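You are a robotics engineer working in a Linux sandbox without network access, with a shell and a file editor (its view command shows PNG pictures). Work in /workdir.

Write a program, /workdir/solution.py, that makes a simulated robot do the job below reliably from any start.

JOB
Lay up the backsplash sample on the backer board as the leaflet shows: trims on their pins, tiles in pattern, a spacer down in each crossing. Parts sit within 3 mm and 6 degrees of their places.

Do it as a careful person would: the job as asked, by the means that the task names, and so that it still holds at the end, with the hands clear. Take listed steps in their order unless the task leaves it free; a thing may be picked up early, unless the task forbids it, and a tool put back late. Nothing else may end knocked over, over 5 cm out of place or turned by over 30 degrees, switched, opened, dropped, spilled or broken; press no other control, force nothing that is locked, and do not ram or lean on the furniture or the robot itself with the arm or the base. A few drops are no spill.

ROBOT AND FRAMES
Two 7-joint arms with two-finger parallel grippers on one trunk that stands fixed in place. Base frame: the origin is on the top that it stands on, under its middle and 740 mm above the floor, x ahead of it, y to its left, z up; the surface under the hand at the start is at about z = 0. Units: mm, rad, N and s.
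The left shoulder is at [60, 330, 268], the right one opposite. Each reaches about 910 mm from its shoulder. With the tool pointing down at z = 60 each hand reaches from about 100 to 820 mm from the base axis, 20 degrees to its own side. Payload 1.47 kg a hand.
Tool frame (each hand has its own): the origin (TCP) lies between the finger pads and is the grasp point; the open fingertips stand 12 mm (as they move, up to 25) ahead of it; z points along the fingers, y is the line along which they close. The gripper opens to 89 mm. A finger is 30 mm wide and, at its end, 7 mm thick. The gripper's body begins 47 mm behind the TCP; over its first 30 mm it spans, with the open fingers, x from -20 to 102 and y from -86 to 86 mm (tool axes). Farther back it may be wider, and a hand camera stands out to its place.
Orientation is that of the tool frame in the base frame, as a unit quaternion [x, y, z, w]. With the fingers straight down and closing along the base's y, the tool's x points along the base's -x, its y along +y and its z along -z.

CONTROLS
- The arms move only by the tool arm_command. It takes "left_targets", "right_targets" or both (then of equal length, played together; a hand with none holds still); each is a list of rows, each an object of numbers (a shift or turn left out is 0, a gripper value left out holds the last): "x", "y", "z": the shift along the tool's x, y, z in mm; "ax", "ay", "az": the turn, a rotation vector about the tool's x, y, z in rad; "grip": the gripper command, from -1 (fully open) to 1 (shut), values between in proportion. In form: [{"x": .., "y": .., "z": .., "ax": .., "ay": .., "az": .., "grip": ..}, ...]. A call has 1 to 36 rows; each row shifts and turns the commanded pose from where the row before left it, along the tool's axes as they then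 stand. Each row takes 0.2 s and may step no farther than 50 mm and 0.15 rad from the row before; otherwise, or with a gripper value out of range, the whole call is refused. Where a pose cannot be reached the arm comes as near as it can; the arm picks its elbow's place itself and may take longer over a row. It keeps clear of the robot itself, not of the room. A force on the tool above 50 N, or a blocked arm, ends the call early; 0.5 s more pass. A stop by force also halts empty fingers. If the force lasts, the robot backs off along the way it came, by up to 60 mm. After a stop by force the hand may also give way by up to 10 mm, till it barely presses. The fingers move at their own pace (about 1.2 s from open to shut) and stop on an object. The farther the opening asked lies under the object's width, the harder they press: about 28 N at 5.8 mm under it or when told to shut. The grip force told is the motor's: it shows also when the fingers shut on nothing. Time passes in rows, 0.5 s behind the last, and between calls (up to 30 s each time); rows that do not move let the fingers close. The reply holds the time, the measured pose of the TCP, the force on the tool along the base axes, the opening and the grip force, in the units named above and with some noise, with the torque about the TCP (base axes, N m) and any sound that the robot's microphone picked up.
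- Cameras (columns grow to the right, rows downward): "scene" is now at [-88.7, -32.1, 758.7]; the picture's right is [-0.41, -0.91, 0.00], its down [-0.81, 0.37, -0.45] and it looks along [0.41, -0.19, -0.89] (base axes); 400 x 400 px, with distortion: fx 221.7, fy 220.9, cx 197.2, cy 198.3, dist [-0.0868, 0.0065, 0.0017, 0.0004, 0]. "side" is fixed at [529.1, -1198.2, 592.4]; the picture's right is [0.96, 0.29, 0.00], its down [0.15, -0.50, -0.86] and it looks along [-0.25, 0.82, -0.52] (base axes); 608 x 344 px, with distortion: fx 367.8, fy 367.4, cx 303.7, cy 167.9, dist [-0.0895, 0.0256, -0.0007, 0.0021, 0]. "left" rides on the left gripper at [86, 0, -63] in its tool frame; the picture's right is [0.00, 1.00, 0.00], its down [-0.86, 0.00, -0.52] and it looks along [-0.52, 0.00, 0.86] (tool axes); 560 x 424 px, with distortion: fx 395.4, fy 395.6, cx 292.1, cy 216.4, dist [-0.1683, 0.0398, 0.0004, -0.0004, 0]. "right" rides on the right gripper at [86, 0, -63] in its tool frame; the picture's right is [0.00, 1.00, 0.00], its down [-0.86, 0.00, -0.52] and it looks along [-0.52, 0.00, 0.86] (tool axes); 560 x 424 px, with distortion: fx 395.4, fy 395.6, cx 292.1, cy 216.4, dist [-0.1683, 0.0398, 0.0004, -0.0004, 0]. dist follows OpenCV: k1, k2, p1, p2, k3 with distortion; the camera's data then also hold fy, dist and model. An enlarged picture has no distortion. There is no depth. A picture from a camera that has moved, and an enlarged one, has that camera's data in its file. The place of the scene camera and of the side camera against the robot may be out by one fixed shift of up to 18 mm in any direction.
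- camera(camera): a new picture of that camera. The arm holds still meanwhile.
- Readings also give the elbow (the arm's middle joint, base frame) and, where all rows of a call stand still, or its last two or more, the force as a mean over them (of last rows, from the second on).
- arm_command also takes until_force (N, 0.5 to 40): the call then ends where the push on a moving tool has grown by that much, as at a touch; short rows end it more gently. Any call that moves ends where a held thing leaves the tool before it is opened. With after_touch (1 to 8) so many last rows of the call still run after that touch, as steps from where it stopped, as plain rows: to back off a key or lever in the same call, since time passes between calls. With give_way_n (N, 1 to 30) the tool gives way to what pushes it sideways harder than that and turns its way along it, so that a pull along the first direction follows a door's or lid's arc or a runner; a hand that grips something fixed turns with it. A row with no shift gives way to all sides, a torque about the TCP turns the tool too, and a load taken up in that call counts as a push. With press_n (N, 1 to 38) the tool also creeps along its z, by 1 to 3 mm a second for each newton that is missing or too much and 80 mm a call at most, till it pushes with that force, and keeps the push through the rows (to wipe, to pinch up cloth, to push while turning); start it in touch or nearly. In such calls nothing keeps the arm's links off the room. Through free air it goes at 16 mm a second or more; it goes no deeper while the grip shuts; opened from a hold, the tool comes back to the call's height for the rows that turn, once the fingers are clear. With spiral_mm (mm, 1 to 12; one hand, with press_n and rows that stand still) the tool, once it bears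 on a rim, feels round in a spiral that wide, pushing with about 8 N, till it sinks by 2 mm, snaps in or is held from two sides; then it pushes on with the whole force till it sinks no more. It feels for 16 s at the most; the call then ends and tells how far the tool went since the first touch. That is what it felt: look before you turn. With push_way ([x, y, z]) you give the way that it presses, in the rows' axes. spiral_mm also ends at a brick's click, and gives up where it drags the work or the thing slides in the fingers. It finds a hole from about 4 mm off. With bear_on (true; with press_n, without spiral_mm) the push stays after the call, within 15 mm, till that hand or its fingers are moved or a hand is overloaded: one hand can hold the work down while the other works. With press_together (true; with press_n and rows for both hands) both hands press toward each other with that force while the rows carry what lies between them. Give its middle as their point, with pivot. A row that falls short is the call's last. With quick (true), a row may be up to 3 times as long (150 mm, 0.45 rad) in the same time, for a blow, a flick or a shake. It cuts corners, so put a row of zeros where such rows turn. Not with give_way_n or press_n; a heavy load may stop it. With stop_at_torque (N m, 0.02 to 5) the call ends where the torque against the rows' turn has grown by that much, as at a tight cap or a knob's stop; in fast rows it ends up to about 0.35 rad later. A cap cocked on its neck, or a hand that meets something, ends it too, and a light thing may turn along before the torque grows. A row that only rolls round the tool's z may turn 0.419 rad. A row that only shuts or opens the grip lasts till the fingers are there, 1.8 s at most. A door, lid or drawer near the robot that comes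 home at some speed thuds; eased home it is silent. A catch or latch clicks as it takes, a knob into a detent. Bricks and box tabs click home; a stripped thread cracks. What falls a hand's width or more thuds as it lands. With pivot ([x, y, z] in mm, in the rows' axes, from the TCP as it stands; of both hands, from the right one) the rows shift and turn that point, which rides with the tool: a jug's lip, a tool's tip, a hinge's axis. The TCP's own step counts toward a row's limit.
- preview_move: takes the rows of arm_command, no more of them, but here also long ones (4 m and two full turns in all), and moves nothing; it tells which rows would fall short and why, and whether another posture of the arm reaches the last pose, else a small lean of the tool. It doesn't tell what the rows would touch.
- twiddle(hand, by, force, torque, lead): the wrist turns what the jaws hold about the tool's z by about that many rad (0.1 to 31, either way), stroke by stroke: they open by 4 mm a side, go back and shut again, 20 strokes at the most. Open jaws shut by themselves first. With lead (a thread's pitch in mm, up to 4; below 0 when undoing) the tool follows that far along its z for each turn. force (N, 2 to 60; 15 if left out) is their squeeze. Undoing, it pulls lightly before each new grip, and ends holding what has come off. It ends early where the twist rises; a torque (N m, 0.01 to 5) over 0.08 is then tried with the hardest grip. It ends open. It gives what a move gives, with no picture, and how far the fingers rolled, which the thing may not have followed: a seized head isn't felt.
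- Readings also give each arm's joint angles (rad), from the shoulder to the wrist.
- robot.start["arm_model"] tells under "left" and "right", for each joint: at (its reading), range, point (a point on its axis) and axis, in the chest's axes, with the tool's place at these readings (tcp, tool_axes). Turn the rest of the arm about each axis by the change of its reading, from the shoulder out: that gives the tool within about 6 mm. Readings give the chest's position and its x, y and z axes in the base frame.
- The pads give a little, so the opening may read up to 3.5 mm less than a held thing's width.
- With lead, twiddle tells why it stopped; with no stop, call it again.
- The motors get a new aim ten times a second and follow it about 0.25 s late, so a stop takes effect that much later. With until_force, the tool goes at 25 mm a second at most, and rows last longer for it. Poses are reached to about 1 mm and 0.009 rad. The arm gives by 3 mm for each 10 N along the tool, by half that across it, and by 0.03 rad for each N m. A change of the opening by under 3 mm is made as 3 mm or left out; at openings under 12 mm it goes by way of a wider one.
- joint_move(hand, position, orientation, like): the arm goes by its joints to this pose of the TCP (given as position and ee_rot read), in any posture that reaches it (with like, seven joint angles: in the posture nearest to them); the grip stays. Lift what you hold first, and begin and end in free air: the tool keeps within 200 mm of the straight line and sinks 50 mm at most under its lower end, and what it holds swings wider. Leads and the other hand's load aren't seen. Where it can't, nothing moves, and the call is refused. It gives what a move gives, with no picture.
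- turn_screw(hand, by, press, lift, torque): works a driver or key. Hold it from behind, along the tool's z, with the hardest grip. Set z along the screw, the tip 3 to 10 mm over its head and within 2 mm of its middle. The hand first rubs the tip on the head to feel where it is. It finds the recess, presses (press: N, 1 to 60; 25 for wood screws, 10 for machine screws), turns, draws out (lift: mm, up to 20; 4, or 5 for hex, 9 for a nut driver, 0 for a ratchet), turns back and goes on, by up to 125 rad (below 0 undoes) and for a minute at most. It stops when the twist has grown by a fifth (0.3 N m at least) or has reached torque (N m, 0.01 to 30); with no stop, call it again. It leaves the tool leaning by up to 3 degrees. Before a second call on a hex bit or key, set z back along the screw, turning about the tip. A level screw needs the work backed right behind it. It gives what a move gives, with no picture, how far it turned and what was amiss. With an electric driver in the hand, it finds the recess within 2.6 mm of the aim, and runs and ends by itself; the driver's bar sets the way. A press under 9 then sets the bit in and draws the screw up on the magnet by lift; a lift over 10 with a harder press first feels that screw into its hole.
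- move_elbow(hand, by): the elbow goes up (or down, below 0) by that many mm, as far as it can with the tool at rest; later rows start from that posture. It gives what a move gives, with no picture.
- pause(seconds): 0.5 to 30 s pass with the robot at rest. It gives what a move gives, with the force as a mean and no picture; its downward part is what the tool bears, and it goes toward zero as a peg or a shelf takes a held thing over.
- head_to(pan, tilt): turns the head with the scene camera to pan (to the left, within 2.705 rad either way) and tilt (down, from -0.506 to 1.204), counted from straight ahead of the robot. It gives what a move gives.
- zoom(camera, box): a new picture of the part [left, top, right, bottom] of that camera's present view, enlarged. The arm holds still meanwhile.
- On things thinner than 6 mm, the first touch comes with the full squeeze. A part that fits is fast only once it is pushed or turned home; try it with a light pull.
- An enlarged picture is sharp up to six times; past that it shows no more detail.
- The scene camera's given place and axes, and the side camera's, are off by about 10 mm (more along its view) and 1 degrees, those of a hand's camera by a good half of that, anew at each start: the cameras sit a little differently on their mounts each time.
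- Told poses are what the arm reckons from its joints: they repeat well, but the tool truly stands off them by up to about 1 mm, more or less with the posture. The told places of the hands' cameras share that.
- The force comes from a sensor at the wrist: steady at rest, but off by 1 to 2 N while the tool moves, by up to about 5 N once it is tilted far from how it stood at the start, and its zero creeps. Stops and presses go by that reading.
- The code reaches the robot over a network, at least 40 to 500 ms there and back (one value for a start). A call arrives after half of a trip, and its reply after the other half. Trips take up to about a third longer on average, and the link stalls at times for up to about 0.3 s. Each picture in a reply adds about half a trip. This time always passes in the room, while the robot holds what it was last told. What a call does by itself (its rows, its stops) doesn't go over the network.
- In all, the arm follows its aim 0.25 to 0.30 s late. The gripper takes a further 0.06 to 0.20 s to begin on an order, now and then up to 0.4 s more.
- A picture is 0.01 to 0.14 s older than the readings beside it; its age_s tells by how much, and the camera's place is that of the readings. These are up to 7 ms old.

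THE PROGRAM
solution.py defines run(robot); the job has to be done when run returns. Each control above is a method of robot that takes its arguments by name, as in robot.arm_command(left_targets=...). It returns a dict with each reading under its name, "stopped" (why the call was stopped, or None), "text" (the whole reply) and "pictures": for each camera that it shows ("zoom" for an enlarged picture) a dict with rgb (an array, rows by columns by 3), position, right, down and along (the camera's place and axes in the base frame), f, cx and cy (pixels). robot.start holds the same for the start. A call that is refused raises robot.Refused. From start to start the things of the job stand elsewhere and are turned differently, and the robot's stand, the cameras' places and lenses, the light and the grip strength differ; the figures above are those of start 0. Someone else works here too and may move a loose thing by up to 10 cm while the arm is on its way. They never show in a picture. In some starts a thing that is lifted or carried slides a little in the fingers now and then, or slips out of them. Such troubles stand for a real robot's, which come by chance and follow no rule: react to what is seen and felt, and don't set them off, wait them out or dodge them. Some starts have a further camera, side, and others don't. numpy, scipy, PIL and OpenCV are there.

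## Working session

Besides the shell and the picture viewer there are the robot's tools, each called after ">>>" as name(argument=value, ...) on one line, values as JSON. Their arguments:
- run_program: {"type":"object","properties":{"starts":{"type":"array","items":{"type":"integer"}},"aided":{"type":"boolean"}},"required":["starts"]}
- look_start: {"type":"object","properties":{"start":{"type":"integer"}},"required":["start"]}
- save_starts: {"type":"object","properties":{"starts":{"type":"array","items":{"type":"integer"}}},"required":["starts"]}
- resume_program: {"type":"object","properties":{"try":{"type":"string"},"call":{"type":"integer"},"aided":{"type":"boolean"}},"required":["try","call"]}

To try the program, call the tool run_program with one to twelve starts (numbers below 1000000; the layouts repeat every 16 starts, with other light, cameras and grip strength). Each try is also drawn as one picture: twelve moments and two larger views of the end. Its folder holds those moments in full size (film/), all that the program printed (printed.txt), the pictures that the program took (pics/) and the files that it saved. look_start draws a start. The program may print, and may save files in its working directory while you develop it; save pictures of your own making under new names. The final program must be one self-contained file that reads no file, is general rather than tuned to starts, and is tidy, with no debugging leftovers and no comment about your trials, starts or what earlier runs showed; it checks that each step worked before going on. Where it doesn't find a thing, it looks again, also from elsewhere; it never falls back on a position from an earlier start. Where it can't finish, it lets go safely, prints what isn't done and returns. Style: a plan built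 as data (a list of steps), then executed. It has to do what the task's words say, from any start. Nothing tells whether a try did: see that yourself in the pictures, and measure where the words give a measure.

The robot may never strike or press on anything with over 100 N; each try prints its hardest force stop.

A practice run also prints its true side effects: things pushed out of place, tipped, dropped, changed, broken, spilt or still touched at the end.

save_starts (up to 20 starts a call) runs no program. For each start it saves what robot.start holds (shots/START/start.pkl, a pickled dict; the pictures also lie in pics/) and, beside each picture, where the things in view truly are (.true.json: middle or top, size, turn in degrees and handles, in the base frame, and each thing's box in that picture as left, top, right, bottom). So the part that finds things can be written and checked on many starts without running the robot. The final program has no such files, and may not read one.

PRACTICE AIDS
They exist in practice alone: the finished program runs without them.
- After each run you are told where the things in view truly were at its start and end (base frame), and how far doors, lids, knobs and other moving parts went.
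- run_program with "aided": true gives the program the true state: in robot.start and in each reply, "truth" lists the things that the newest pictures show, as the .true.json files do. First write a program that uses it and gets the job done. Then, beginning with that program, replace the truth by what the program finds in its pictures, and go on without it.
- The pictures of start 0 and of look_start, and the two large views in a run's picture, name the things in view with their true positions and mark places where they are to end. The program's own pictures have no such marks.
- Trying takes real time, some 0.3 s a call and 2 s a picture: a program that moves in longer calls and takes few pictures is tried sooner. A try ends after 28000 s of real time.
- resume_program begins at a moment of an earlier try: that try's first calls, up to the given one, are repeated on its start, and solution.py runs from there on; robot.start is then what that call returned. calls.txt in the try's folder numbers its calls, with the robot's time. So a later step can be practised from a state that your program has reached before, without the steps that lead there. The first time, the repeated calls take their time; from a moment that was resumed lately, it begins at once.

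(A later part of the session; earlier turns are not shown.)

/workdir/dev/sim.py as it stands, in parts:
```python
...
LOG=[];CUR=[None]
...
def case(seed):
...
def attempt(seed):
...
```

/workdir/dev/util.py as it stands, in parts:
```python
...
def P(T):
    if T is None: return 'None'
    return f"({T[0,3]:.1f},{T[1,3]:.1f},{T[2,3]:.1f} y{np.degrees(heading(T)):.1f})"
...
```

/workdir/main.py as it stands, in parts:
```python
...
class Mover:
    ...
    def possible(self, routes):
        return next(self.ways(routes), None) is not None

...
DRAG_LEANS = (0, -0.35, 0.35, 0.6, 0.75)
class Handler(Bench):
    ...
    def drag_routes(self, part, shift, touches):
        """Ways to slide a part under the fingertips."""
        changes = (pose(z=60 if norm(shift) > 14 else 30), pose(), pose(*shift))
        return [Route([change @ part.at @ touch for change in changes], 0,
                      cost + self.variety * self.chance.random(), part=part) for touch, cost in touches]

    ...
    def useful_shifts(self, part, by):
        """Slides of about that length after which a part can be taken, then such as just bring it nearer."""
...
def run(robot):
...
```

```bash
cd /workdir && export OMP_NUM_THREADS=1 && cat > /tmp/a.py <<'E'
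import sys; sys.path.insert(0,'/workdir/dev')
from sim import *
import cProfile,pstats
cProfile.run('print(attempt(143),LOG)','/tmp/prof'); pstats.Stats('/tmp/prof').sort_stats('cumtime').print_stats(22)
E
python3 /tmp/a.py | cut -c1-150 | tail -32; cat > /tmp/b.py <<'E'
import sys; sys.path.insert(0,'/workdir/dev')
from sim import *
for seed in (357,338):
    lay,b,part,step=case(seed); print(P(part.at),P(b.board))
    end=37
    touches = [touch for touch in b.touches(part, {0, -end, end}, DRAG_LEANS) if b.possible(b.drag_routes(part, (0, 0), [touch]))]
    print(len(touches))
    for sh in b.useful_shifts(part,25): print(sh.round(),b.possible(b.drag_routes(part,sh,touches)),end='; ')
    print()
E
python3 /tmp/b.py
```

```text
Tue Dec 29 21:04:13 2026    /tmp/prof

         31025116 function calls (31025106 primitive calls) in 60.162 seconds

   Ordered by: cumulative time
   List reduced from 313 to 22 due to restriction <22>

   ncalls  tottime  percall  cumtime  percall filename:lineno(function)
        1    0.000    0.000   60.162   60.162 {built-in method builtins.exec}
        1    0.000    0.000   60.162   60.162 <string>:1(<module>)
        1    0.000    0.000   60.162   60.162 /workdir/dev/sim.py:80(attempt)
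        1    0.000    0.000   60.120   60.120 /workdir/main.py:1850(fetch)
        1    0.001    0.001   59.303   59.303 /workdir/main.py:1745(move_aside)
      139    0.025    0.000   58.750    0.423 /workdir/main.py:1119(ways)
       44    0.004    0.000   55.311    1.257 /workdir/main.py:1632(approach)
       46    0.001    0.000   55.168    1.199 /workdir/main.py:1137(enter)
     1872    0.039    0.000   51.726    0.028 /workdir/main.py:1086(trace)
     3635    0.075    0.000   51.502    0.014 /workdir/main.py:1076(leg)
    48090    0.037    0.000   29.746    0.001 {built-in method builtins.max}
    17478    0.030    0.000   29.688    0.002 /workdir/main.py:1078(<genexpr>)
    11523    0.490    0.000   29.657    0.003 /workdir/main.py:987(berth)
    19819    0.438    0.000   26.960    0.001 /workdir/main.py:974(tall_slack)
    45898    7.721    0.000   18.674    0.000 /workdir/main.py:920(gap)
   369543    0.329    0.000   15.604    0.000 /workdir/main.py:96(norm)
   877589   13.932    0.000   13.932    0.000 {method 'reduce' of 'numpy.ufunc' objects}
   198619    3.238    0.000   12.059    0.000 /workdir/main.py:152(distance)
    31461    1.878    0.000   10.431    0.000 /workdir/main.py:718(solve)
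     4151    0.049    0.000    9.139    0.002 /workdir/main.py:757(track)
     3130    0.113    0.000    8.518    0.003 /workdir/main.py:995(slack)


(104.6,-236.2,0.0 y-3.8) (311.0,-293.0,0.0 y-89.2)
24

(82.3,-226.0,0.0 y147.0) (311.7,-290.0,0.0 y-90.1)
24
[44. -8.] True; [ 38. -25.] False; 
```

```bash
cd /workdir && ls && wc -l src/* && cat dev/build.py && cat dev/S
```

```text
dev
main.py
pics
runs
shots
solution.py
src
start0
   240 src/p1_geometry.py
   175 src/p2_things.py
   224 src/p3_vision.py
   262 src/p4_arm.py
   257 src/p5_mover.py
   430 src/p6_bench.py
   280 src/p7_handler.py
   279 src/p8_job.py
  2147 total
import glob,sys
src=''.join(open(f).read() for f in sorted(glob.glob('/workdir/src/p*.py')))
open('/workdir/main.py','w').write(src)
if len(sys.argv)>1 and sys.argv[1]=='final': open('/workdir/solution.py','w').write(src)
elif len(sys.argv)>1: open('/workdir/solution.py','w').write(src+''.join(open(f'/workdir/dev/{h}.py').read() for h in sys.argv[1:]))
#!/bin/bash
# S from to : run sim on two cores
m=$(( ($1+$2)/2 )); cd /workdir
(timeout ${T:-560} python3 dev/sim.py $1 $m > /tmp/s0.txt 2>&1 & timeout ${T:-560} python3 dev/sim.py $m $2 > /tmp/s1.txt 2>&1; wait); cat /tmp/s0.txt /tmp/s1.txt
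```

```bash
cd /workdir && cat src/p1_geometry.py src/p2_things.py
```

```text
"""Lay up the backsplash sample: two trims, twelve tiles and six spacers on the backer board.

The hand cameras find the board, the leaflet (an obstacle) and the loose parts, and are calibrated
on the board's own lines.  PLAN is then worked off step by step.  Every part is lined up with the
board in one picture, set down by touch and looked at again before the next step begins.

Units are mm and rad.  Poses are 4 x 4 matrices, in the base frame unless said otherwise.
"""
import copy
import itertools
from dataclasses import dataclass, field, replace

import cv2
import numpy as np
from scipy.ndimage import gaussian_filter1d
from scipy.optimize import linprog
from scipy.spatial import ConvexHull
from scipy.spatial.transform import Rotation

# ------------------------------------------------------------------------------------ geometry

PI = np.pi
FINGERS_DOWN = np.diag([1.0, -1.0, -1.0, 1.0])


def pose(x=0.0, y=0.0, z=0.0, yaw=0.0):
    c, s = np.cos(yaw), np.sin(yaw)
    return np.array([[c, -s, 0, x], [s, c, 0, y], [0, 0, 1, z], [0, 0, 0, 1.0]])


def twist(change):
    """The pose given by a shift and a rotation vector."""
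    result = np.eye(4)
    result[:3, :3] = cv2.Rodrigues(np.array(change[3:], float))[0]
    result[:3, 3] = change[:3]
    return result


def untwist(frame):
    return np.concatenate([frame[:3, 3], cv2.Rodrigues(frame[:3, :3])[0].ravel()])


def frame_of(position, axes):
    result = np.eye(4)
    result[:3, :3] = Rotation.from_matrix(np.transpose(axes)).as_matrix()
    result[:3, 3] = position
    return result


def inverse(frame):
    return np.linalg.inv(frame)


def apply(frame, points):
    return np.asarray(points, float) @ frame[:3, :3].T + frame[:3, 3]


def heading(frame):
    return np.arctan2(frame[1, 0], frame[0, 0])


def level(frame):
    return pose(*frame[:3, 3], heading(frame))


def tilt(frame):
    return np.arccos(min(abs(frame[2, 2]), 1))


def raised(frame, by):
    return pose(z=by) @ frame


def at_height(frame, z):
    return raised(frame, z - frame[2, 3])


def wrap(angle, period=2 * PI):
    return (angle + period / 2) % period - period / 2


def pitched(angle):
    return twist([0, 0, 0, 0, angle, 0])


def rolled(angle):
    return twist([0, 0, 0, angle, 0, 0])


def turned_like(frame, model, period):
    """The frame, turned by whole periods to head as nearly as it can like the model."""
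    turn = heading(model) - heading(frame)
    return frame @ pose(yaw=turn - wrap(turn, period))


def norm(vectors):
    return np.linalg.norm(vectors, axis=-1)


def unit(vectors):
    return vectors / np.maximum(norm(vectors), 1e-9)[..., None]


def apart(a, b):
    """The level distance between two poses."""
    return norm(a[:2, 3] - b[:2, 3])


def alike(a, b, distance, degrees):
    change = untwist(inverse(a) @ b)
    return norm(change[:3]) < distance and norm(change[3:]) < np.radians(degrees)


def between(a, b, step, turn):
    """Poses on the straight way from a to b, the last being b, at most step and turn apart."""
    change = untwist(inverse(a) @ b)
    count = int(np.ceil(max(norm(change[:3]) / step, norm(change[3:]) / turn, 1e-6)))
    return [a @ twist(change * k / count) for k in range(1, count + 1)]


def lattice(xs, ys, zs):
    return np.array(list(itertools.product(xs, ys, zs)), float)


class Solid:
    """A convex body."""

    def __init__(self, corners):
        self.hull = ConvexHull(corners)
        self.planes = np.unique(self.hull.equations.round(5), axis=0)
        self.middle = (self.hull.max_bound + self.hull.min_bound) / 2
        self.half = (self.hull.max_bound - self.hull.min_bound) / 2
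        self.frame = np.eye(4)
        self.depth = 1.0        # it hides a point if it is met within this share of the way there

    def at(self, frame):
        moved = copy.copy(self)
        moved.frame = frame @ self.frame
        return moved

    def grown(self, by):
        larger = copy.copy(self)
        larger.planes, larger.half = self.planes - (0, 0, 0, by), self.half + by
        return larger

    def as_backdrop(self):
        """The body as one that also hides what is in front of it, by being of the same colour."""
        backdrop = copy.copy(self)
        backdrop.depth = np.inf
        return backdrop

    def distance(self, points):
        """How far the points lie from the body's bounding box."""
        local = apply(inverse(self.frame), points) - self.middle
        return norm(np.maximum(np.abs(local) - self.half, 0))

    def passage(self, starts, ends):
        """The share of their way at which rays enter the body; infinite where they miss it."""
        back = inverse(self.frame)
        starts = apply(back, starts)
        rate = (apply(back, ends) - starts) @ self.planes[:, :3].T
        cut = -(0.15 + self.planes[:, 3] + starts @ self.planes[:, :3].T) / np.where(rate == 0, 1e-9, rate)
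        enter = np.where(rate < 0, cut, 0).max(axis=-1)
        return np.where(enter < np.where(rate >= 0, cut, np.inf).min(axis=-1), enter, np.inf)

    def hides(self, eye, points):
        return self.passage(eye, points) < self.depth

    def top(self, points):
        """The height of the body's upper side over or under the points; zero beside it."""
        feet = points * (1, 1, 0)
        return np.maximum(100.15 - 100 * self.passage(feet + (0, 0, 100), feet), 0)


def block(*layers):
    """A body about the z axis from layers of (half length, half width, z)."""
    return Solid(np.vstack([lattice((-x, x), (-y, y), (z,)) for x, y, z in layers]))


def box(half_length, half_width, bottom, top):
    return block((half_length, half_width, bottom), (half_length, half_width, top))


def drum(*layers):
    """A round body about the z axis from layers of (radius, z)."""
    angles = np.arange(32) * PI / 16
    return Solid([(r * np.cos(a), r * np.sin(a), z) for r, z in layers for a in angles])


# A sketch is an array of marks by which a thing is recognised.  Each mark holds a point, the way
# its edge runs, the normals of the two faces that meet there, and a tint: weights on the logarithms
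# of red, green and blue whose sum falls by about one across the edge, from the thing outward.

def stroke(a, b, normals, tint, step):
    a, b = np.array(a, float), np.array(b, float)
    count = max(1, round(norm(b - a) / step))
    return np.array([[a + (b - a) * (k + 0.5) / count, unit(b - a), *normals, tint]
                     for k in range(count)])


def drawn_line(a, b, tint, step):
    return stroke(a, b, ((0, 0, 1), (0, 0, -1)), tint, step)


def placed_sketch(frame, sketch):
    moved = sketch.copy()
    moved[:, :4] = sketch[:, :4] @ frame[:3, :3].T
    moved[:, 0] += frame[:3, 3]
    return moved


def outline(solid, tint, step):
    hull, strokes = solid.hull, []
    for face, neighbours in enumerate(hull.neighbors):
        for corner, other in enumerate(neighbours):
            normals = hull.equations[[face, other], :3]
            if face < other and normals[0] @ normals[1] < 0.999:
                a, b = hull.points[np.delete(hull.simplices[face], corner)]
                strokes.append(stroke(a, b, normals, tint, step))
    return placed_sketch(solid.frame, np.concatenate(strokes))


@dataclass
class Model:
    """What a thing looks like: its sketch, and the bodies of it that may hide some of its marks."""
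    sketch: np.ndarray
    bodies: tuple = ()


def rim_probes(half_length, half_width, inside, outside, step):
    """Pairs of points just inside and just outside a rectangle."""
    pairs = []
    for sign in (-1, 1):
        for x in np.linspace(inside - half_length, half_length - inside, round(2 * half_length / step)):
            pairs.append([(x, sign * (half_width - inside)), (x, sign * (half_width + outside))])
        for y in np.linspace(inside - half_width, half_width - inside, max(3, round(2 * half_width / step))):
            pairs.append([(sign * (half_length - inside), y), (sign * (half_length + outside), y)])
    return np.array(pairs)


# -------------------------------------------------------------------------- the things and the plan

@dataclass(eq=False)
class Kind:
    """A sort of part.  Its frame lies in the middle of its underside, x along its length."""
    name: str
    body: Solid
    model: Model
    tint: np.ndarray
    hue: tuple                  # ranges of log(red / green) and log(green / blue) against grey
    width: float                # between the finger pads
    tip_height: float           # of the fingertips over its underside, when it is held
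    shifts: tuple               # how far from its middle, toward the camera, it may be gripped
    probes: np.ndarray = None
    symmetry: float = PI
    sides: int = 2              # the number of ways round that the hand can take it
    leans: tuple = (0,)         # of the hand that takes it, about the line between the pads
    fallen_from: "Kind" = None  # for a part on its side: the kind that it is when upright
    righting: np.ndarray = field(default_factory=pose)      # let go in this pose, it comes to rest upright

    @property
    def upright(self):
        return self.fallen_from or self

    @property
    def is_spacer(self):
        return self.probes is None

    @property
    def height(self):
        return 2 * self.body.half[2]

    def has_shape_of(self, other):
        return self.upright.width == other.upright.width

    def footprint(self, margin, z=0.0):
        """Points all over its underside, widened by the margin."""
        return lattice(*(np.linspace(-half, half, int(half / 3) + 2) for half in self.body.half[:2] + margin), (z,))


def tile_kind(name, width, tint, hue):
    half, tint = width / 2, np.array(tint)
    body = block((52, half, 0), (52, half, 7.9), (50.9, half - 1.1, 9))
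    glaze = block((51.9, half - 0.1, 5.3), (51.9, half - 0.1, 7.9), (50.8, half - 1.2, 9))
    return Kind(name, body, Model(outline(glaze, tint, 3)), tint, hue, width, tip_height=0.6,
                shifts=(0, 15, -15, 30), probes=rim_probes(52, half, 3, 5, 9))


def trim_kind(name, lie, hole_ends, **grip):
    """A brass bar with two holes, which show at the given heights of the upright bar."""
    bar, tint = box(98, 8, 0, 12).at(lie), np.array([0, 3.0, -3.0])
    holes = [outline(drum((3.85, z - 0.05), (3.85, z + 0.05)).at(lie @ pose(x)), (-0.6, -0.6, 0), 1)
             for x in (-70, 70) for z in hole_ends]
    body = Solid(apply(lie, bar.hull.points))
    return Kind(name, body, Model(np.concatenate([outline(body, tint, 3), *holes]), [body]), tint,
                ((0.0, 0.45), (0.39, 2.0)), 2 * body.half[1], shifts=(5, 20, 35),
                probes=rim_probes(98, 8, 3, 13, 11), **grip)


def spacer_kind(name, body, lie, **grip):
    """A cross of blades under a flange and a knob.  The roll of a fallen one's blades is left open."""
    blade, tint = block((11, 0.75, 0), (11, 1.5, 2.3), (11, 1.5, 9)), np.array([1.4, -1.4, 0])
    head = [drum((11, 9), (11, 10.5)), drum((7, 10), (7, 26.6), (5.6, 28))]
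    cross = [blade, blade.at(pose(yaw=PI / 2))]
    drawn, plain = (head, [drum((11, 0), (11, 9))]) if tilt(lie) else (cross + head, [])
    model = Model(np.concatenate([outline(lump.at(lie), tint, 1) for lump in drawn]),
                  [lump.at(lie).as_backdrop() for lump in drawn + plain])
    return Kind(name, body, model, tint, ((0.55, 3.0), (-0.4, 0.4)), 14, **grip)


GREEN = tile_kind("green tile", 50, (-3.5, 3.5, 0), ((-0.7, -0.11), (0.03, 0.45)))
WHITE = tile_kind("white tile", 50, (0, 0, 2.2), ((-0.08, 0.07), (-0.1, 0.1)))
LINER = tile_kind("blue liner", 34, (-1.8, 0, 1.8), ((-1.5, -0.04), (-1.2, -0.14)))
TRIM = trim_kind("trim", pose(), [12], tip_height=1.2)
SPACER = spacer_kind("spacer", box(11, 11, 0, 28), pose(),
                     tip_height=11.6, shifts=(0,), symmetry=PI / 2, sides=8, leans=(0, 0.22, -0.22))
ON_ITS_EDGE = pose(0, 6, 8) @ rolled(PI / 2)
ON_ITS_RIMS = pose(-2.75, 0, 10.67) @ pitched(1.815) @ pose(z=-10.5)
FALLEN = {
    TRIM: trim_kind("fallen trim", ON_ITS_EDGE, [0, 12], tip_height=8.0, fallen_from=TRIM,
                    righting=pose(0, -8, 1.5) @ rolled(PI / 4) @ pose(0, 8) @ inverse(ON_ITS_EDGE)),
    SPACER: spacer_kind("fallen spacer", box(15.6, 11, 0, 24), ON_ITS_RIMS, tip_height=1.2, shifts=(12.5,),
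                        symmetry=2 * PI, sides=1, leans=(-0.28,), fallen_from=SPACER,
                        righting=pose(9.5) @ pitched(0.35) @ pose(-9.5) @ inverse(ON_ITS_RIMS)),
}
KINDS = (GREEN, WHITE, LINER, TRIM, SPACER)

# The board's frame lies on the table under its middle, x along the batten and y away from it.
BOARD_TOP = 12.0
SLAB = block((185, 115, 0), (185, 115, 11), (184, 114, BOARD_TOP))
BATTEN = block((160, 9, 11), (160, 9, 18), (159.2, 8.2, 19)).at(pose(y=-104))
PINS = [box(4, 4, 11, 22).at(pose(x, y)) for x in (-169.4, 169.4) for y in (-67, 73)]
NOT_WOOD = np.array([-2.8, 0, 2.8])
WOOD_HUE = ((0.07, 0.26), (0.14, 0.36))
INK = np.array([-4.0, -4.0, -4.0])
BOARD_SKETCH = np.concatenate(
    [[mark for mark in outline(SLAB, NOT_WOOD, 5) if mark[0, 1] > -110 or abs(mark[0, 0]) > 165],
     [mark for mark in outline(BATTEN, -NOT_WOOD, 6) if mark[0, 1] > -97 or abs(mark[0, 0]) > 159]]
    + [drawn_line((-157, y, BOARD_TOP), (157, y, BOARD_TOP), INK, 4) for y in (-43, 11, 49, 103)]
    + [drawn_line((x, -88, BOARD_TOP), (x, 104, BOARD_TOP), INK, 4) for x in (-54, 54)])
BOARD_PROBES = np.array(
    [pair for pair in rim_probes(185, 115, 6, 14, 20) if pair[1, 1] > -115]
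    + [[(x, -88), (x, -104)] for x in range(-150, 151, 20)]
    + [[(s * 174, y), (s * 146, y)] for s in (-1, 1) for y in (-101, -104, -107, -110)])

# The leaflet is a card that leans back on a foot; its frame lies in the middle of its lower edge.
CARD = box(212, 150, -3, 0).at(twist([0, 75, 130, PI / 3, 0, 0]))
CARD_FOOT = box(213, 50, 0, 165).at(pose(y=150))
CARD_MODEL = Model(np.array([mark for mark in outline(CARD, NOT_WOOD, 8) if mark[0, 2] < 90]))
LEAFLET_SHAPE = Solid(np.vstack([lattice((-222, 222), (-8, 205), (-1,)), lattice((-222, 222), (145, 160), (272,))]))
LEAFLET_PROBES = np.array(
    [[(x, 7), (x, -7)] for x in range(-200, 201, 20)]
    + [[(s * 202, y), (s * 222, y)] for s in (-1, 1) for y in (3, 6, 9, 12)])

JOINT = 4.0
FINGER_ROOM = 15.0


@dataclass(frozen=True)
class Step:
    """One part and its place on the board."""
    name: str
    kind: Kind
    x: float
    y: float
    yaw: float = 0.0
    lead: float = 0.0           # a tile is set down this far out, for the finger, and pushed home
    then_check: bool = False    # whether the whole board is looked over after this step

    @property
    def place(self):
        return pose(self.x, self.y, BOARD_TOP, self.yaw)


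def row(number, y, ends, middle, lead=FINGER_ROOM - JOINT):
    places = (("left", -108.2, ends), ("right", 108.2, ends), ("middle", 0, middle))
    return [Step(f"{side} {kind.name} of row {number}", kind, x, y, lead=lead) for side, x, kind in places]


def checked(*steps):
    return [*steps[:-1], replace(steps[-1], then_check=True)]


PLAN = [
    Step("left trim", TRIM, -169.4, 3, PI / 2),
    Step("right trim", TRIM, 169.4, 3, PI / 2),
    *checked(*row(1, -69.9, ends=WHITE, middle=GREEN, lead=FINGER_ROOM),
             *row(2, -15.7, ends=GREEN, middle=WHITE),
             *row(3, 30.5, ends=LINER, middle=LINER),
             *row(4, 76.7, ends=WHITE, middle=GREEN)),
    *checked(*(Step(f"{side} spacer over row {number}", SPACER, x, y)
               for number, y in ((1, -42.8), (2, 11.4), (3, 49.6)) for side, x in (("left", -54), ("right", 54)))),
]


@dataclass(eq=False)
class Part:
    kind: Kind
    at: np.ndarray
    seen_from: float = np.inf   # the camera's distance when it was measured

    @property
    def solid(self):
        return self.kind.body.at(self.at)

    def may_be(self, kind, at):
        """Whether something of that kind at that pose has to be this part."""
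        overlaps = self.solid.distance(at[:3, 3]) < 3 and abs((at - self.at)[2, 3]) < 3
        return kind.has_shape_of(self.kind) and (overlaps or apart(at, self.at) < 20)


class Setback(Exception):
    """Something did not go as meant; the step may be tried again."""
```

```bash
cd /workdir && cat src/p3_vision.py src/p4_arm.py
```

```text
# -------------------------------------------------------------------------------------- vision

def spread(x, y, z, roll, pitch, yaw):
    """How far a guessed pose may be out, in mm and degrees."""
    return np.array([x, y, z, *np.radians([roll, pitch, yaw])])


def settle(errors, spreads, scale):
    """Robust least squares for changes that are expected to be within spreads of zero."""
    change = np.zeros(len(spreads))
    steps = np.eye(len(spreads)) * 1e-3
    for _ in range(4):
        now = errors(change * spreads)
        slope = np.array([errors((change + step) * spreads) - now for step in steps]).T * 1e3
        move = np.zeros(len(spreads))
        for _ in range(4):
            weighted = slope.T / (1 + ((now + slope @ move) / scale) ** 2) ** 2
            move = -np.linalg.solve(weighted @ slope + np.eye(len(spreads)), weighted @ now + change)
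        change += move
        if np.abs(slope @ move).max(initial=0) < 0.5:
            break
    return change * spreads


def strongest(profiles, is_line, offsets, expected, reaches, least):
    """Where each profile falls (or, for a line, peaks) most within reach; not a number if nowhere."""
    response = np.where(is_line[:, None], -gaussian_filter1d(profiles, 2.2, order=2) * 20,
                        -gaussian_filter1d(profiles, 2.0, order=1) * 7)
    before, peak, after = response[:, :-2], response[:, 1:-1], response[:, 2:]
    distance = np.abs(offsets[1:-1] - np.reshape(expected, (-1, 1))) / reaches[:, None]
    merit = np.minimum(peak, 1.2) * (1 - 0.4 * distance)
    merit *= (peak > least) & (peak >= before) & (peak > after) & (distance <= 1)
    best = np.arange(len(merit)), merit.argmax(axis=1)
    bend = np.minimum(before[best] - 2 * peak[best] + after[best], -1e-9)
    return np.where(merit[best] > 0, offsets[1:-1][best[1]] + 0.25 * (before[best] - after[best]) / bend, np.nan)


@dataclass
class Match:
    """The marks of a sketch that were found in a picture."""
    points: np.ndarray
    pixels: np.ndarray
    normals: np.ndarray
    in_view: int


@dataclass
class Fit:
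    at: np.ndarray
    match: Match
    hits: int
    pinning: int                # the hits that would tell of a shift in the way that shows least

    @property
    def support(self):
        return self.hits / max(self.match.in_view, 1)

    @property
    def merit(self):
        return 2 * self.hits - self.match.in_view


class Picture:
    """A hand camera's picture, with what is needed to measure in it."""

    def __init__(self, shot, arm):
        self.arm = arm
        self.rgb = shot["rgb"]
        self.told = frame_of(shot["position"], [shot["right"], shot["down"], shot["along"]])
        self.focal = np.array([shot["f"], shot.get("fy", shot["f"])])
        self.centre = np.array([shot["cx"], shot["cy"]])
        self.lens = shot.get("dist", np.zeros(5))
        self.tool = arm.tool
        self.fingers = [finger.at(arm.tool) for finger in finger_shapes(arm.opening)]
        self.logs = np.log(self.rgb.astype(np.float32) + 3)

    @property
    def camera(self):
        return self.told @ self.arm.mount

    @property
    def eye(self):
        return self.camera[:3, 3]

    def pixels(self, points, camera=None):
        local = apply(inverse(self.camera if camera is None else camera), points)
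        depth = np.maximum(local[..., 2], 1e-3)
        x, y = np.clip(local[..., 0] / depth, -1.3, 1.3), np.clip(local[..., 1] / depth, -1.3, 1.3)
        k1, k2, p1, p2, k3 = self.lens
        r2 = x * x + y * y
        gain = 1 + r2 * (k1 + r2 * (k2 + r2 * k3))
        bent = [x * gain + 2 * p1 * x * y + p2 * (r2 + 2 * x * x),
                y * gain + 2 * p2 * x * y + p1 * (r2 + 2 * y * y)]
        return np.stack(bent, axis=-1) * self.focal + self.centre

    def shows(self, points, solids=()):
        pixels, eye = self.pixels(points), self.eye
        shown = ((pixels > 4) & (pixels < np.array(self.rgb.shape[1::-1]) - 5)).all(axis=-1)
        for solid in (*self.fingers, *solids):
            shown[shown] = ~solid.hides(eye, points[shown])
        return shown

    def sample(self, pixels):
        pixels = pixels.astype(np.float32)
        return cv2.remap(self.logs, pixels[..., 0], pixels[..., 1], cv2.INTER_LINEAR,
                         borderMode=cv2.BORDER_REPLICATE)

    def tones(self, points):
        """The logarithms of the colours at the points, counted from the board's grey."""
        return self.sample(self.pixels(points)[None])[0] - self.arm.grey

    def match(self, model, at, reach, solids):
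        """Look for the model's visible marks within reach of where they are expected."""
        marks, eye = placed_sketch(at, model.sketch), self.eye
        facing = np.einsum("nfk,nk->nf", marks[:, 2:4], eye - marks[:, 0]) > 0
        keep = facing[:, 0] != facing[:, 1]
        keep[keep] = self.shows(marks[keep, 0], solids)
        for body in model.bodies:
            keep[keep] = ~body.at(at).hides(eye, marks[keep, 0])
        if not keep.any():
            return Match(np.zeros((0, 3)), np.zeros((0, 2)), np.zeros((0, 2)), 0)
        points, ways, first, second, tints = marks[keep].transpose(1, 0, 2)
        is_line = norm(first + second) < 1e-6
        outward = unit(np.cross(ways, points - eye))
        outward *= np.where(((first + second) * outward).sum(axis=1) < 0, -1, 1)[:, None]
        pixels = self.pixels(points)
        along = unit(self.pixels(points + 0.1 * ways) - pixels)
        normals = along[:, ::-1] * (-1, 1)
        per_mm = ((self.pixels(points + 0.1 * outward) - pixels) * normals).sum(axis=1) * 10
        normals *= np.sign(per_mm)[:, None]
        reaches = np.clip(reach * np.abs(per_mm), 1.5, 40)
        offsets = np.arange(-np.ceil(reaches.max()) - 4, np.ceil(reaches.max()) + 4.1, 0.5)
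        across = pixels[:, None] + normals[:, None] * offsets[:, None]
        slide = along[:, None] * np.where(is_line, 1.6, 0.5)[:, None, None]
        colours = np.mean([self.sample(across + k * slide) for k in range(-2, 3)], axis=0)
        # Edges are picked in the logarithms, which do not mind the light, and placed in plain colours,
        # where blur favours neither side.
        rough = strongest(np.einsum("nsk,nk->ns", colours, tints), is_line, offsets, 0, reaches, 0.28)
        rows = np.flatnonzero(np.isfinite(rough))
        middle = colours[rows, np.searchsorted(offsets, rough[rows])]
        plain = np.einsum("nsk,nk->ns", np.exp(colours[rows] - middle[:, None]), tints[rows])
        fine = strongest(plain, is_line[rows], offsets, rough[rows], np.full(len(rows), 2.0), 0.1)
        found = pixels[rows] + normals[rows] * np.where(np.isfinite(fine), fine, rough[rows])[:, None]
        return Match(model.sketch[keep, 0][rows], found, normals[rows], len(points))

    def errors(self, match, at, camera=None):
        return ((self.pixels(apply(at, match.points), camera) - match.pixels) * match.normals).sum(axis=1)

    def fit(self, model, guess, spreads, reach, solids=(), pivot=None):
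        """The pose near the guess at which the model agrees best with the picture.

        The spreads hold in the axes of the pivot, which is the thing's own frame if left out.
        """
        pivot = guess if pivot is None else pivot
        rest = inverse(pivot) @ guess
        per_mm = self.focal[0] / norm(guess[:3, 3] - self.eye)
        at = guess
        for width in (reach, reach / 2, reach / 4, 1.0):
            match = self.match(model, at, max(width, 1.0), solids)
            change = settle(lambda c: self.errors(match, pivot @ twist(c) @ rest),
                            spreads, max(1.2, width * per_mm))
            at = pivot @ twist(change) @ rest
        hit, *shifted = [np.abs(self.errors(match, at @ shift)) < max(1.4, 0.5 * per_mm)
                         for shift in (pose(), pose(x=3), pose(y=3))]
        return Fit(at, match, hit.sum(), min((hit & ~still).sum() for still in shifted))


def has_hue(tones, hue):
    (least_red, most_red), (least_yellow, most_yellow) = hue
    red, yellow = tones[..., 0] - tones[..., 1], tones[..., 1] - tones[..., 2]
    return (red > least_red) & (red < most_red) & (yellow > least_yellow) & (yellow < most_yellow)


class TopView:
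    """A picture as seen from straight above, on the plane z, in cells of the given size."""

    def __init__(self, picture, z, cell, solids):
        eye, way = picture.eye, picture.camera[:3, 2]
        half = 1.15 * (eye[2] - z)
        middle = eye + way * (z - eye[2]) / way[2]
        steps = np.arange(-half, half, cell)
        self.cell = cell
        self.points = middle + np.stack(np.meshgrid(steps, steps, [0.0], indexing="ij"), axis=-1)[:, :, 0]
        self.valid = picture.shows(self.points, solids)
        self.tones = cv2.GaussianBlur(picture.sample(picture.pixels(self.points)), (0, 0), 0.8)
        self.tones -= picture.arm.grey

    def scan(self, probes, tint, seeds, yaws, least):
        """Poses, best first, at which the tint falls between the probes' points, with their scores."""
        margin = int(norm(probes).max() / self.cell) + 2
        values = np.pad(np.where(self.valid, self.tones @ tint, np.nan), margin, constant_values=np.nan)
        stride, values = values.shape[1], values.ravel().astype(np.float32)
        cells = np.argwhere(seeds)
        cells = cells[cells.sum(axis=1) % 2 == 0]
        if not len(cells):
            return []
        starts = ((cells + margin) @ (stride, 1))[:, None]
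        scores = []
        for yaw in yaws:
            offsets = np.rint(probes @ pose(yaw=yaw)[:2, :2].T / self.cell).astype(int) @ (stride, 1)
            fall = np.clip(values[starts + offsets[:, 0]] - values[starts + offsets[:, 1]], 0, 1)
            scores.append(np.where(np.isnan(fall), 0.15, fall).mean(axis=1))
        best_yaw, scores = np.argmax(scores, axis=0), np.max(scores, axis=0)
        points, found = self.points[cells[:, 0], cells[:, 1]], []
        while scores.max() > least:
            best = scores.argmax()
            at = pose(*points[best, :2], 0, yaws[best_yaw[best]])
            found.append((at, scores[best]))
            scores[(np.abs(apply(inverse(at), points)[:, :2]) < np.abs(probes).max(axis=(0, 1))).all(axis=1)] = 0
        return found

    def guesses(self, kind):
        """Rough poses of the parts of a kind."""
        coloured = (has_hue(self.tones, kind.hue) & self.valid).astype(np.uint8)
        if kind.probes is not None:
            window = round(30 / self.cell)
            seeds = cv2.blur(coloured.astype(np.float32), (window, window)) > 0.3
            yaws = np.arange(0, PI, 3.6 / kind.body.half[0])
            return [at for at, _ in self.scan(kind.probes, kind.tint, seeds, yaws, 0.52)]
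        count, labels = cv2.connectedComponents(coloured)
        blobs = [self.points[labels == label] for label in range(1, count)]
        return [pose(*blob.mean(axis=0)[:2]) for blob in blobs if 180 < len(blob) * self.cell ** 2 < 2200]


# ---------------------------------------------------------------------------------------- arms

WIDEST = 88.9
FINGER_THICKNESS = 7.7
FINGER_WIDTH = 25.0                 # near its tip
WRIST_LENGTH = 247.0                # from the TCP back to the sixth joint
UPRIGHT_WRIST = 0.0
FLIPPED_WRISTS = (2.8, -2.8)        # angles of the fifth joint with which the hand gets close to its base
UPPER_ARM = (*((along, 0, 50) for along in range(0, 251, 50)), *((along, 75, 50) for along in (0, 55, 110)))
FOREARM = (*((back, 0, 52) for back in range(0, 351, 50)), (0, -52, 40), (50, -52, 36), (100, -35, 36))
HEAD_POST = (box(56, 38, 0, 125).at(pose(-30)), box(62, 35, 0, 860).at(pose(-70)))


def fingertip(opening):
    """How far the fingertips stand ahead of the TCP."""
    return np.interp(opening, (0, 15, 33, 50, 67, 89), (24.6, 25.6, 25.3, 23.5, 20, 13))


def finger_shapes(opening):
    """The two fingers in the tool's frame, a little larger than they are."""
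    tip = fingertip(opening)
    layers = ((12, 10, tip + 1.5), (17, 17, tip - 14), (17, 32, -47))
    return [Solid(np.vstack([lattice((-x, x), side * (opening / 2 + np.array([-1.2, y])), (z,))
                             for x, y, z in layers])) for side in (-1, 1)]


def hand_balls(opening):
    """Balls (x, y, z, radius) in the tool's frame that fill the gripper and its camera."""
    tip, y = fingertip(opening), opening / 2
    finger = [(x, y + 4, tip - 4, 4) for x in (-9, -3, 3, 9)]
    finger += [ball for x in (-7, 7) for ball in ((x, y + 7.5, tip - 16, 7), (x, y + 7, tip - 24, 9))]
    finger += [(0, y + 13, tip - 48, 19), (0, max(y + 18, 40), -62, 24), (0, 22, -105, 38)]
    body = [(86, 0, -68, 23), (84, 0, -80, 20), (55, 0, -90, 28), (-40, 0, -96, 24), (-40, 0, -114, 24),
            (0, -48, -172, 16), (0, 0, -150, 42), (0, 0, -195, 42), (0, 0, -247, 48)]
    return np.array([(x, side * y, z, r) for x, y, z, r in finger for side in (-1, 1)] + body)


class Arm:
    """One arm: its kinematics, its latest readings and its moves."""

    def __init__(self, robot, side):
        self.robot, self.side = robot, side
        model = robot.start["arm_model"][side]
        chest = frame_of(robot.start["chest position"], robot.start["chest axes"])
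        self.zero, self.limits = np.array(model["at"]), np.array(model["range"])
        self.pivots = apply(chest, model["point"])
        self.axes = unit(np.array(model["axis"]) @ chest[:3, :3].T)
        self.tool_at_zero = chest @ frame_of(model["tcp"], model["tool_axes"])
        self.screws = np.zeros((7, 4, 4))
        self.screws[:, :3, :3] = np.cross(np.eye(3), self.axes[:, None])
        self.screws[:, :3, 3] = np.cross(self.pivots, self.axes)
        self.base = self.pivots[0, :2]
        self.sense = np.sign(self.axes[0, 2])
        self.column = np.array([(*self.base, 30 + 40 * k, r) for k, r in enumerate((90, 90, 78, 76, 72, 64, 56))])
        self.column_shape = drum((70, -1), (66, 40), (62, 330)).at(pose(*self.base))
        self.mount = np.eye(4)                          # the camera's true place from its told one
        self.grey = np.log([118, 110, 98])              # the board as this camera shows it
        self.board = None                               # the board as this arm reckons it
        self.read(robot.start)
        self.aim = self.tool                            # the commanded pose, which rows go on from
        self.rest = self.angles                         # its posture while the other arm works
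        self.trail = []                                 # postures that it came by, as a way back

    # Kinematics.

    def links(self, angles):
        turn = (np.asarray(angles) - self.zero)[..., None, None]
        frames = np.eye(4) + np.sin(turn) * self.screws + (1 - np.cos(turn)) * (self.screws @ self.screws)
        for k in range(1, 7):
            frames[..., k, :, :] = frames[..., k - 1, :, :] @ frames[..., k, :, :]
        return frames

    def joint_places(self, frames):
        return np.einsum("...kij,kj->...ki", frames[..., :3, :3], self.pivots) + frames[..., :3, 3]

    def tool_at(self, angles):
        return self.links(angles)[..., 6, :, :] @ self.tool_at_zero

    def solve(self, goal, angles, still=()):
        """The nearest joint angles that reach the goal without moving the joints named in still."""
        angles = np.array(angles, float)
        for _ in range(30):
            frames = self.links(angles)
            tool = frames[6] @ self.tool_at_zero
            error = np.concatenate([(goal - tool)[:3, 3] / 300,
                                    cv2.Rodrigues(goal[:3, :3] @ tool[:3, :3].T)[0].ravel()])
            if norm(error) < 1e-3:
                return angles
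            axes = np.einsum("kij,kj->ki", frames[:, :3, :3], self.axes)
            slope = np.hstack([np.cross(axes, tool[:3, 3] - self.joint_places(frames)) / 300, axes])
            slope[list(still)] = 0
            move = slope @ np.linalg.solve(slope.T @ slope + 1e-4 * np.eye(6), error)
            angles += move * min(1, 0.4 / np.abs(move).max())
        return None

    def allows(self, angles):
        return angles is not None and (np.abs(angles - self.limits.mean(axis=1))
                                       < np.ptp(self.limits, axis=1) / 2 - 0.025).all()

    def polar(self, frame):
        x, y = frame[:2, 3] - self.base
        return np.hypot(x, y), np.arctan2(y, x)

    def polar_pose(self, radius, bearing, z, yaw):
        x, y = self.base + radius * np.array([np.cos(bearing), np.sin(bearing)])
        return pose(x, y, z, yaw) @ FINGERS_DOWN

    def posture(self, goal, wrist):
        """Joint angles for the goal with the elbow up and the fifth joint at the given angle."""
        bearing = self.polar(goal)[1]
        roll = wrap(self.sense * (bearing - heading(goal)) + wrist)
        bend = 1.2 if wrist == UPRIGHT_WRIST else -0.5
        angles = self.solve(goal, (self.sense * bearing, 0, 0, 2.0, wrist, bend, roll), still=(4,))
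        if angles is not None:
            angles[6] = wrap(angles[6])
        return angles if self.allows(angles) else None

    def track(self, path, angles):
        """The postures that the arm goes through along a path, or None if it cannot."""
        postures = []
        for goal in path:
            free = self.solve(goal, angles)
            angles = free if self.allows(free) else self.solve(goal, angles, still=(4,))
            if not self.allows(angles):
                return None
            postures.append(angles)
        return np.array(postures)

    def paths(self, start, end, angles):
        """Groups of like ways for the tool between two poses; long ones swing round the arm's base."""
        (r0, b0), (r1, b1) = self.polar(start), self.polar(end)
        roll = wrap(angles[6] + self.sense * (b1 - b0 - heading(end) + heading(start))) - angles[6]
        turn = b1 - b0 - self.sense * roll
        if apart(start, end) < 190 and abs(turn) < 0.8:
            return [[between(start, end, 30, 0.14)]]

        def curve(middle, bulge):
            sweep = max(r0, r1, middle) * (abs(b1 - b0) + abs(bulge))
            count = int(max(np.hypot(abs(r0 - middle) + abs(r1 - middle), sweep) / 26, abs(turn) / 0.135)) + 2
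            path = []
            for share in np.linspace(0, 1, count)[1:-1]:
                weights = np.array([1, 3, 3, 1]) * share ** np.arange(4) * (1 - share) ** np.arange(4)[::-1]
                radius, bearing = weights @ [(r0, b0), (middle, b0 + bulge), (middle, b1 + bulge), (r1, b1)]
                z = start[2, 3] + (end - start)[2, 3] * share
                path.append(self.polar_pose(radius, bearing, z, heading(start) + turn * share))
            return [*path, end]

        return [[curve(middle, bulge) for bulge in (0, 0.2, -0.2)] for middle in ((r0 + r1) / 2, r0, r1, 200, 450, 620)]

    def link_balls(self, postures):
        """Balls (x, y, z, radius) along the upper arm and the forearm, with their one-sided brackets."""
        frames = self.links(postures)
        _, shoulder, _, elbow, _, wrist, _ = np.moveaxis(self.joint_places(frames), -2, 0)
        axes = self.sense * np.einsum("...kij,kj->k...i", frames[..., :3, :3], self.axes)
        balls = [(shoulder + along * axes[2] + aside * axes[1], radius) for along, aside, radius in UPPER_ARM]
        balls += [(elbow + aside * axes[3], 48) for aside in (-66, -20, 28)]
        balls += [(wrist - back * axes[4] + aside * axes[5], radius) for back, aside, radius in FOREARM]
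        return np.stack([np.insert(centre, 3, radius, axis=-1) for centre, radius in balls], axis=-2)

    # Readings and moves.

    def read(self, reply):
        turn = Rotation.from_quat(reply[f"{self.side}_ee_rot"]).as_matrix()
        self.tool = frame_of(reply[f"{self.side}_position"], turn.T)
        self.angles = np.array(reply[f"{self.side}_joint angles"])
        self.opening = reply[f"{self.side}_width"]
        self.stopped = reply["stopped"]

    def rows(self, path):
        steps = [untwist(inverse(a) @ b) for a, b in zip([self.aim, *path], path)]
        return [dict(zip(("x", "y", "z", "ax", "ay", "az"), map(float, step))) for step in steps]

    def follow(self, stops, step=42.0, opening=None, **options):
        """Move the tool straight from stop to stop.  Tells whether nothing stopped it."""
        path = [self.aim]
        for stop in stops:
            path += between(path[-1], stop, step, 0.145)
        for first in range(1, len(path), 36):
            part = path[first:first + 36]
            rows = self.rows(part)
            if opening is not None:
                rows[0]["grip"] = self.grip_value(opening)
            self.read(self.robot.arm_command(**{f"{self.side}_targets": rows}, **options))
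            if self.stopped:
                self.take_up_aim([self.aim, *part])
                return False
            self.aim = part[-1]
        return True

    def take_up_aim(self, path):
        """After a stop, the commanded pose lies on the path as far as the tool got."""
        dense = [goal for a, b in zip(path, path[1:]) for goal in between(a, b, 0.5, 0.005)]
        gaps = [norm(untwist(inverse(goal) @ self.tool) * (1, 1, 1, 100, 100, 100)) for goal in dense]
        self.aim = dense[np.argmin(gaps)] if min(gaps) < 2.5 else self.tool

    def go(self, *stops, **options):
        """Move the tool through free air, and see that it arrives."""
        goal = stops[-1]
        for way in (stops, [goal]):
            if self.follow(way, **options) and not alike(goal, self.tool, 3, 1.7):      # it may still be on its way
                self.read(self.robot.pause(seconds=1))
            if self.stopped:
                break
            if alike(goal, self.tool, 3, 1.7):
                return
            self.aim = self.tool
            if not alike(goal, self.tool, 15, 6):
                break
        raise Setback(f"the {self.side} hand did not get where it was sent")

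    def gets_along(self, stops, **options):
        try:
            self.go(*stops, **options)
        except Setback:
            return False
        return True

    def go_exactly(self, goal):
        """Go to the goal, and make up for it if the tool comes to rest beside it."""
        self.go(goal)
        off = self.tool[:2, 3] - goal[:2, 3]
        if norm(off) > 0.6:
            self.aim = pose(*off * 0.7) @ self.aim
            self.go(goal)

    def feel_down(self, by, force, slowly=3):
        """Lower the tool, the last bit slowly, till it meets something.  Tells how far short of by it stopped."""
        goal = raised(self.aim, -by)
        path = between(self.aim, raised(goal, min(slowly, by - 0.5)), 3.5, 1)
        self.follow(path + between(path[-1], goal, 1.51, 1), step=3.6, until_force=force)
        return self.tool[2, 3] - goal[2, 3]

    @staticmethod
    def grip_value(opening):
        return float(np.clip(1 - 2 * opening / WIDEST, -1, 1))

    def set_opening(self, opening):
        self.read(self.robot.arm_command(**{f"{self.side}_targets": [{"grip": self.grip_value(opening)}]}))

    def reaches(self, legs):
        """Ask the robot whether it can take the tool along the legs of a route."""
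        path, ends = sum(legs, []), np.cumsum([len(leg) for leg in legs]) - 1
        picks = np.union1d(ends, np.linspace(0, ends[-1], 37 - len(legs)).round().astype(int))
        reply = self.robot.preview_move(**{f"{self.side}_targets": self.rows([path[k] for k in picks])})
        return "fall short" not in reply["text"]

    def swing(self, angles, goal):
        """Go by the joints to the goal, in the given posture.  Tells whether that worked."""
        turn = Rotation.from_matrix(goal[:3, :3]).as_quat()
        try:
            self.read(self.robot.joint_move(hand=self.side, position=goal[:3, 3].tolist(),
                                            orientation=turn.tolist(), like=np.asarray(angles).tolist()))
        except self.robot.Refused:
            return False
        arrived = not self.stopped and norm((self.tool - goal)[:3, 3]) < 3
        self.aim = goal if arrived else self.tool
        return arrived and np.abs(self.angles - angles).max() < 0.5

    def picture(self):
        return Picture(self.robot.camera(camera=self.side)["pictures"][self.side], self)
```

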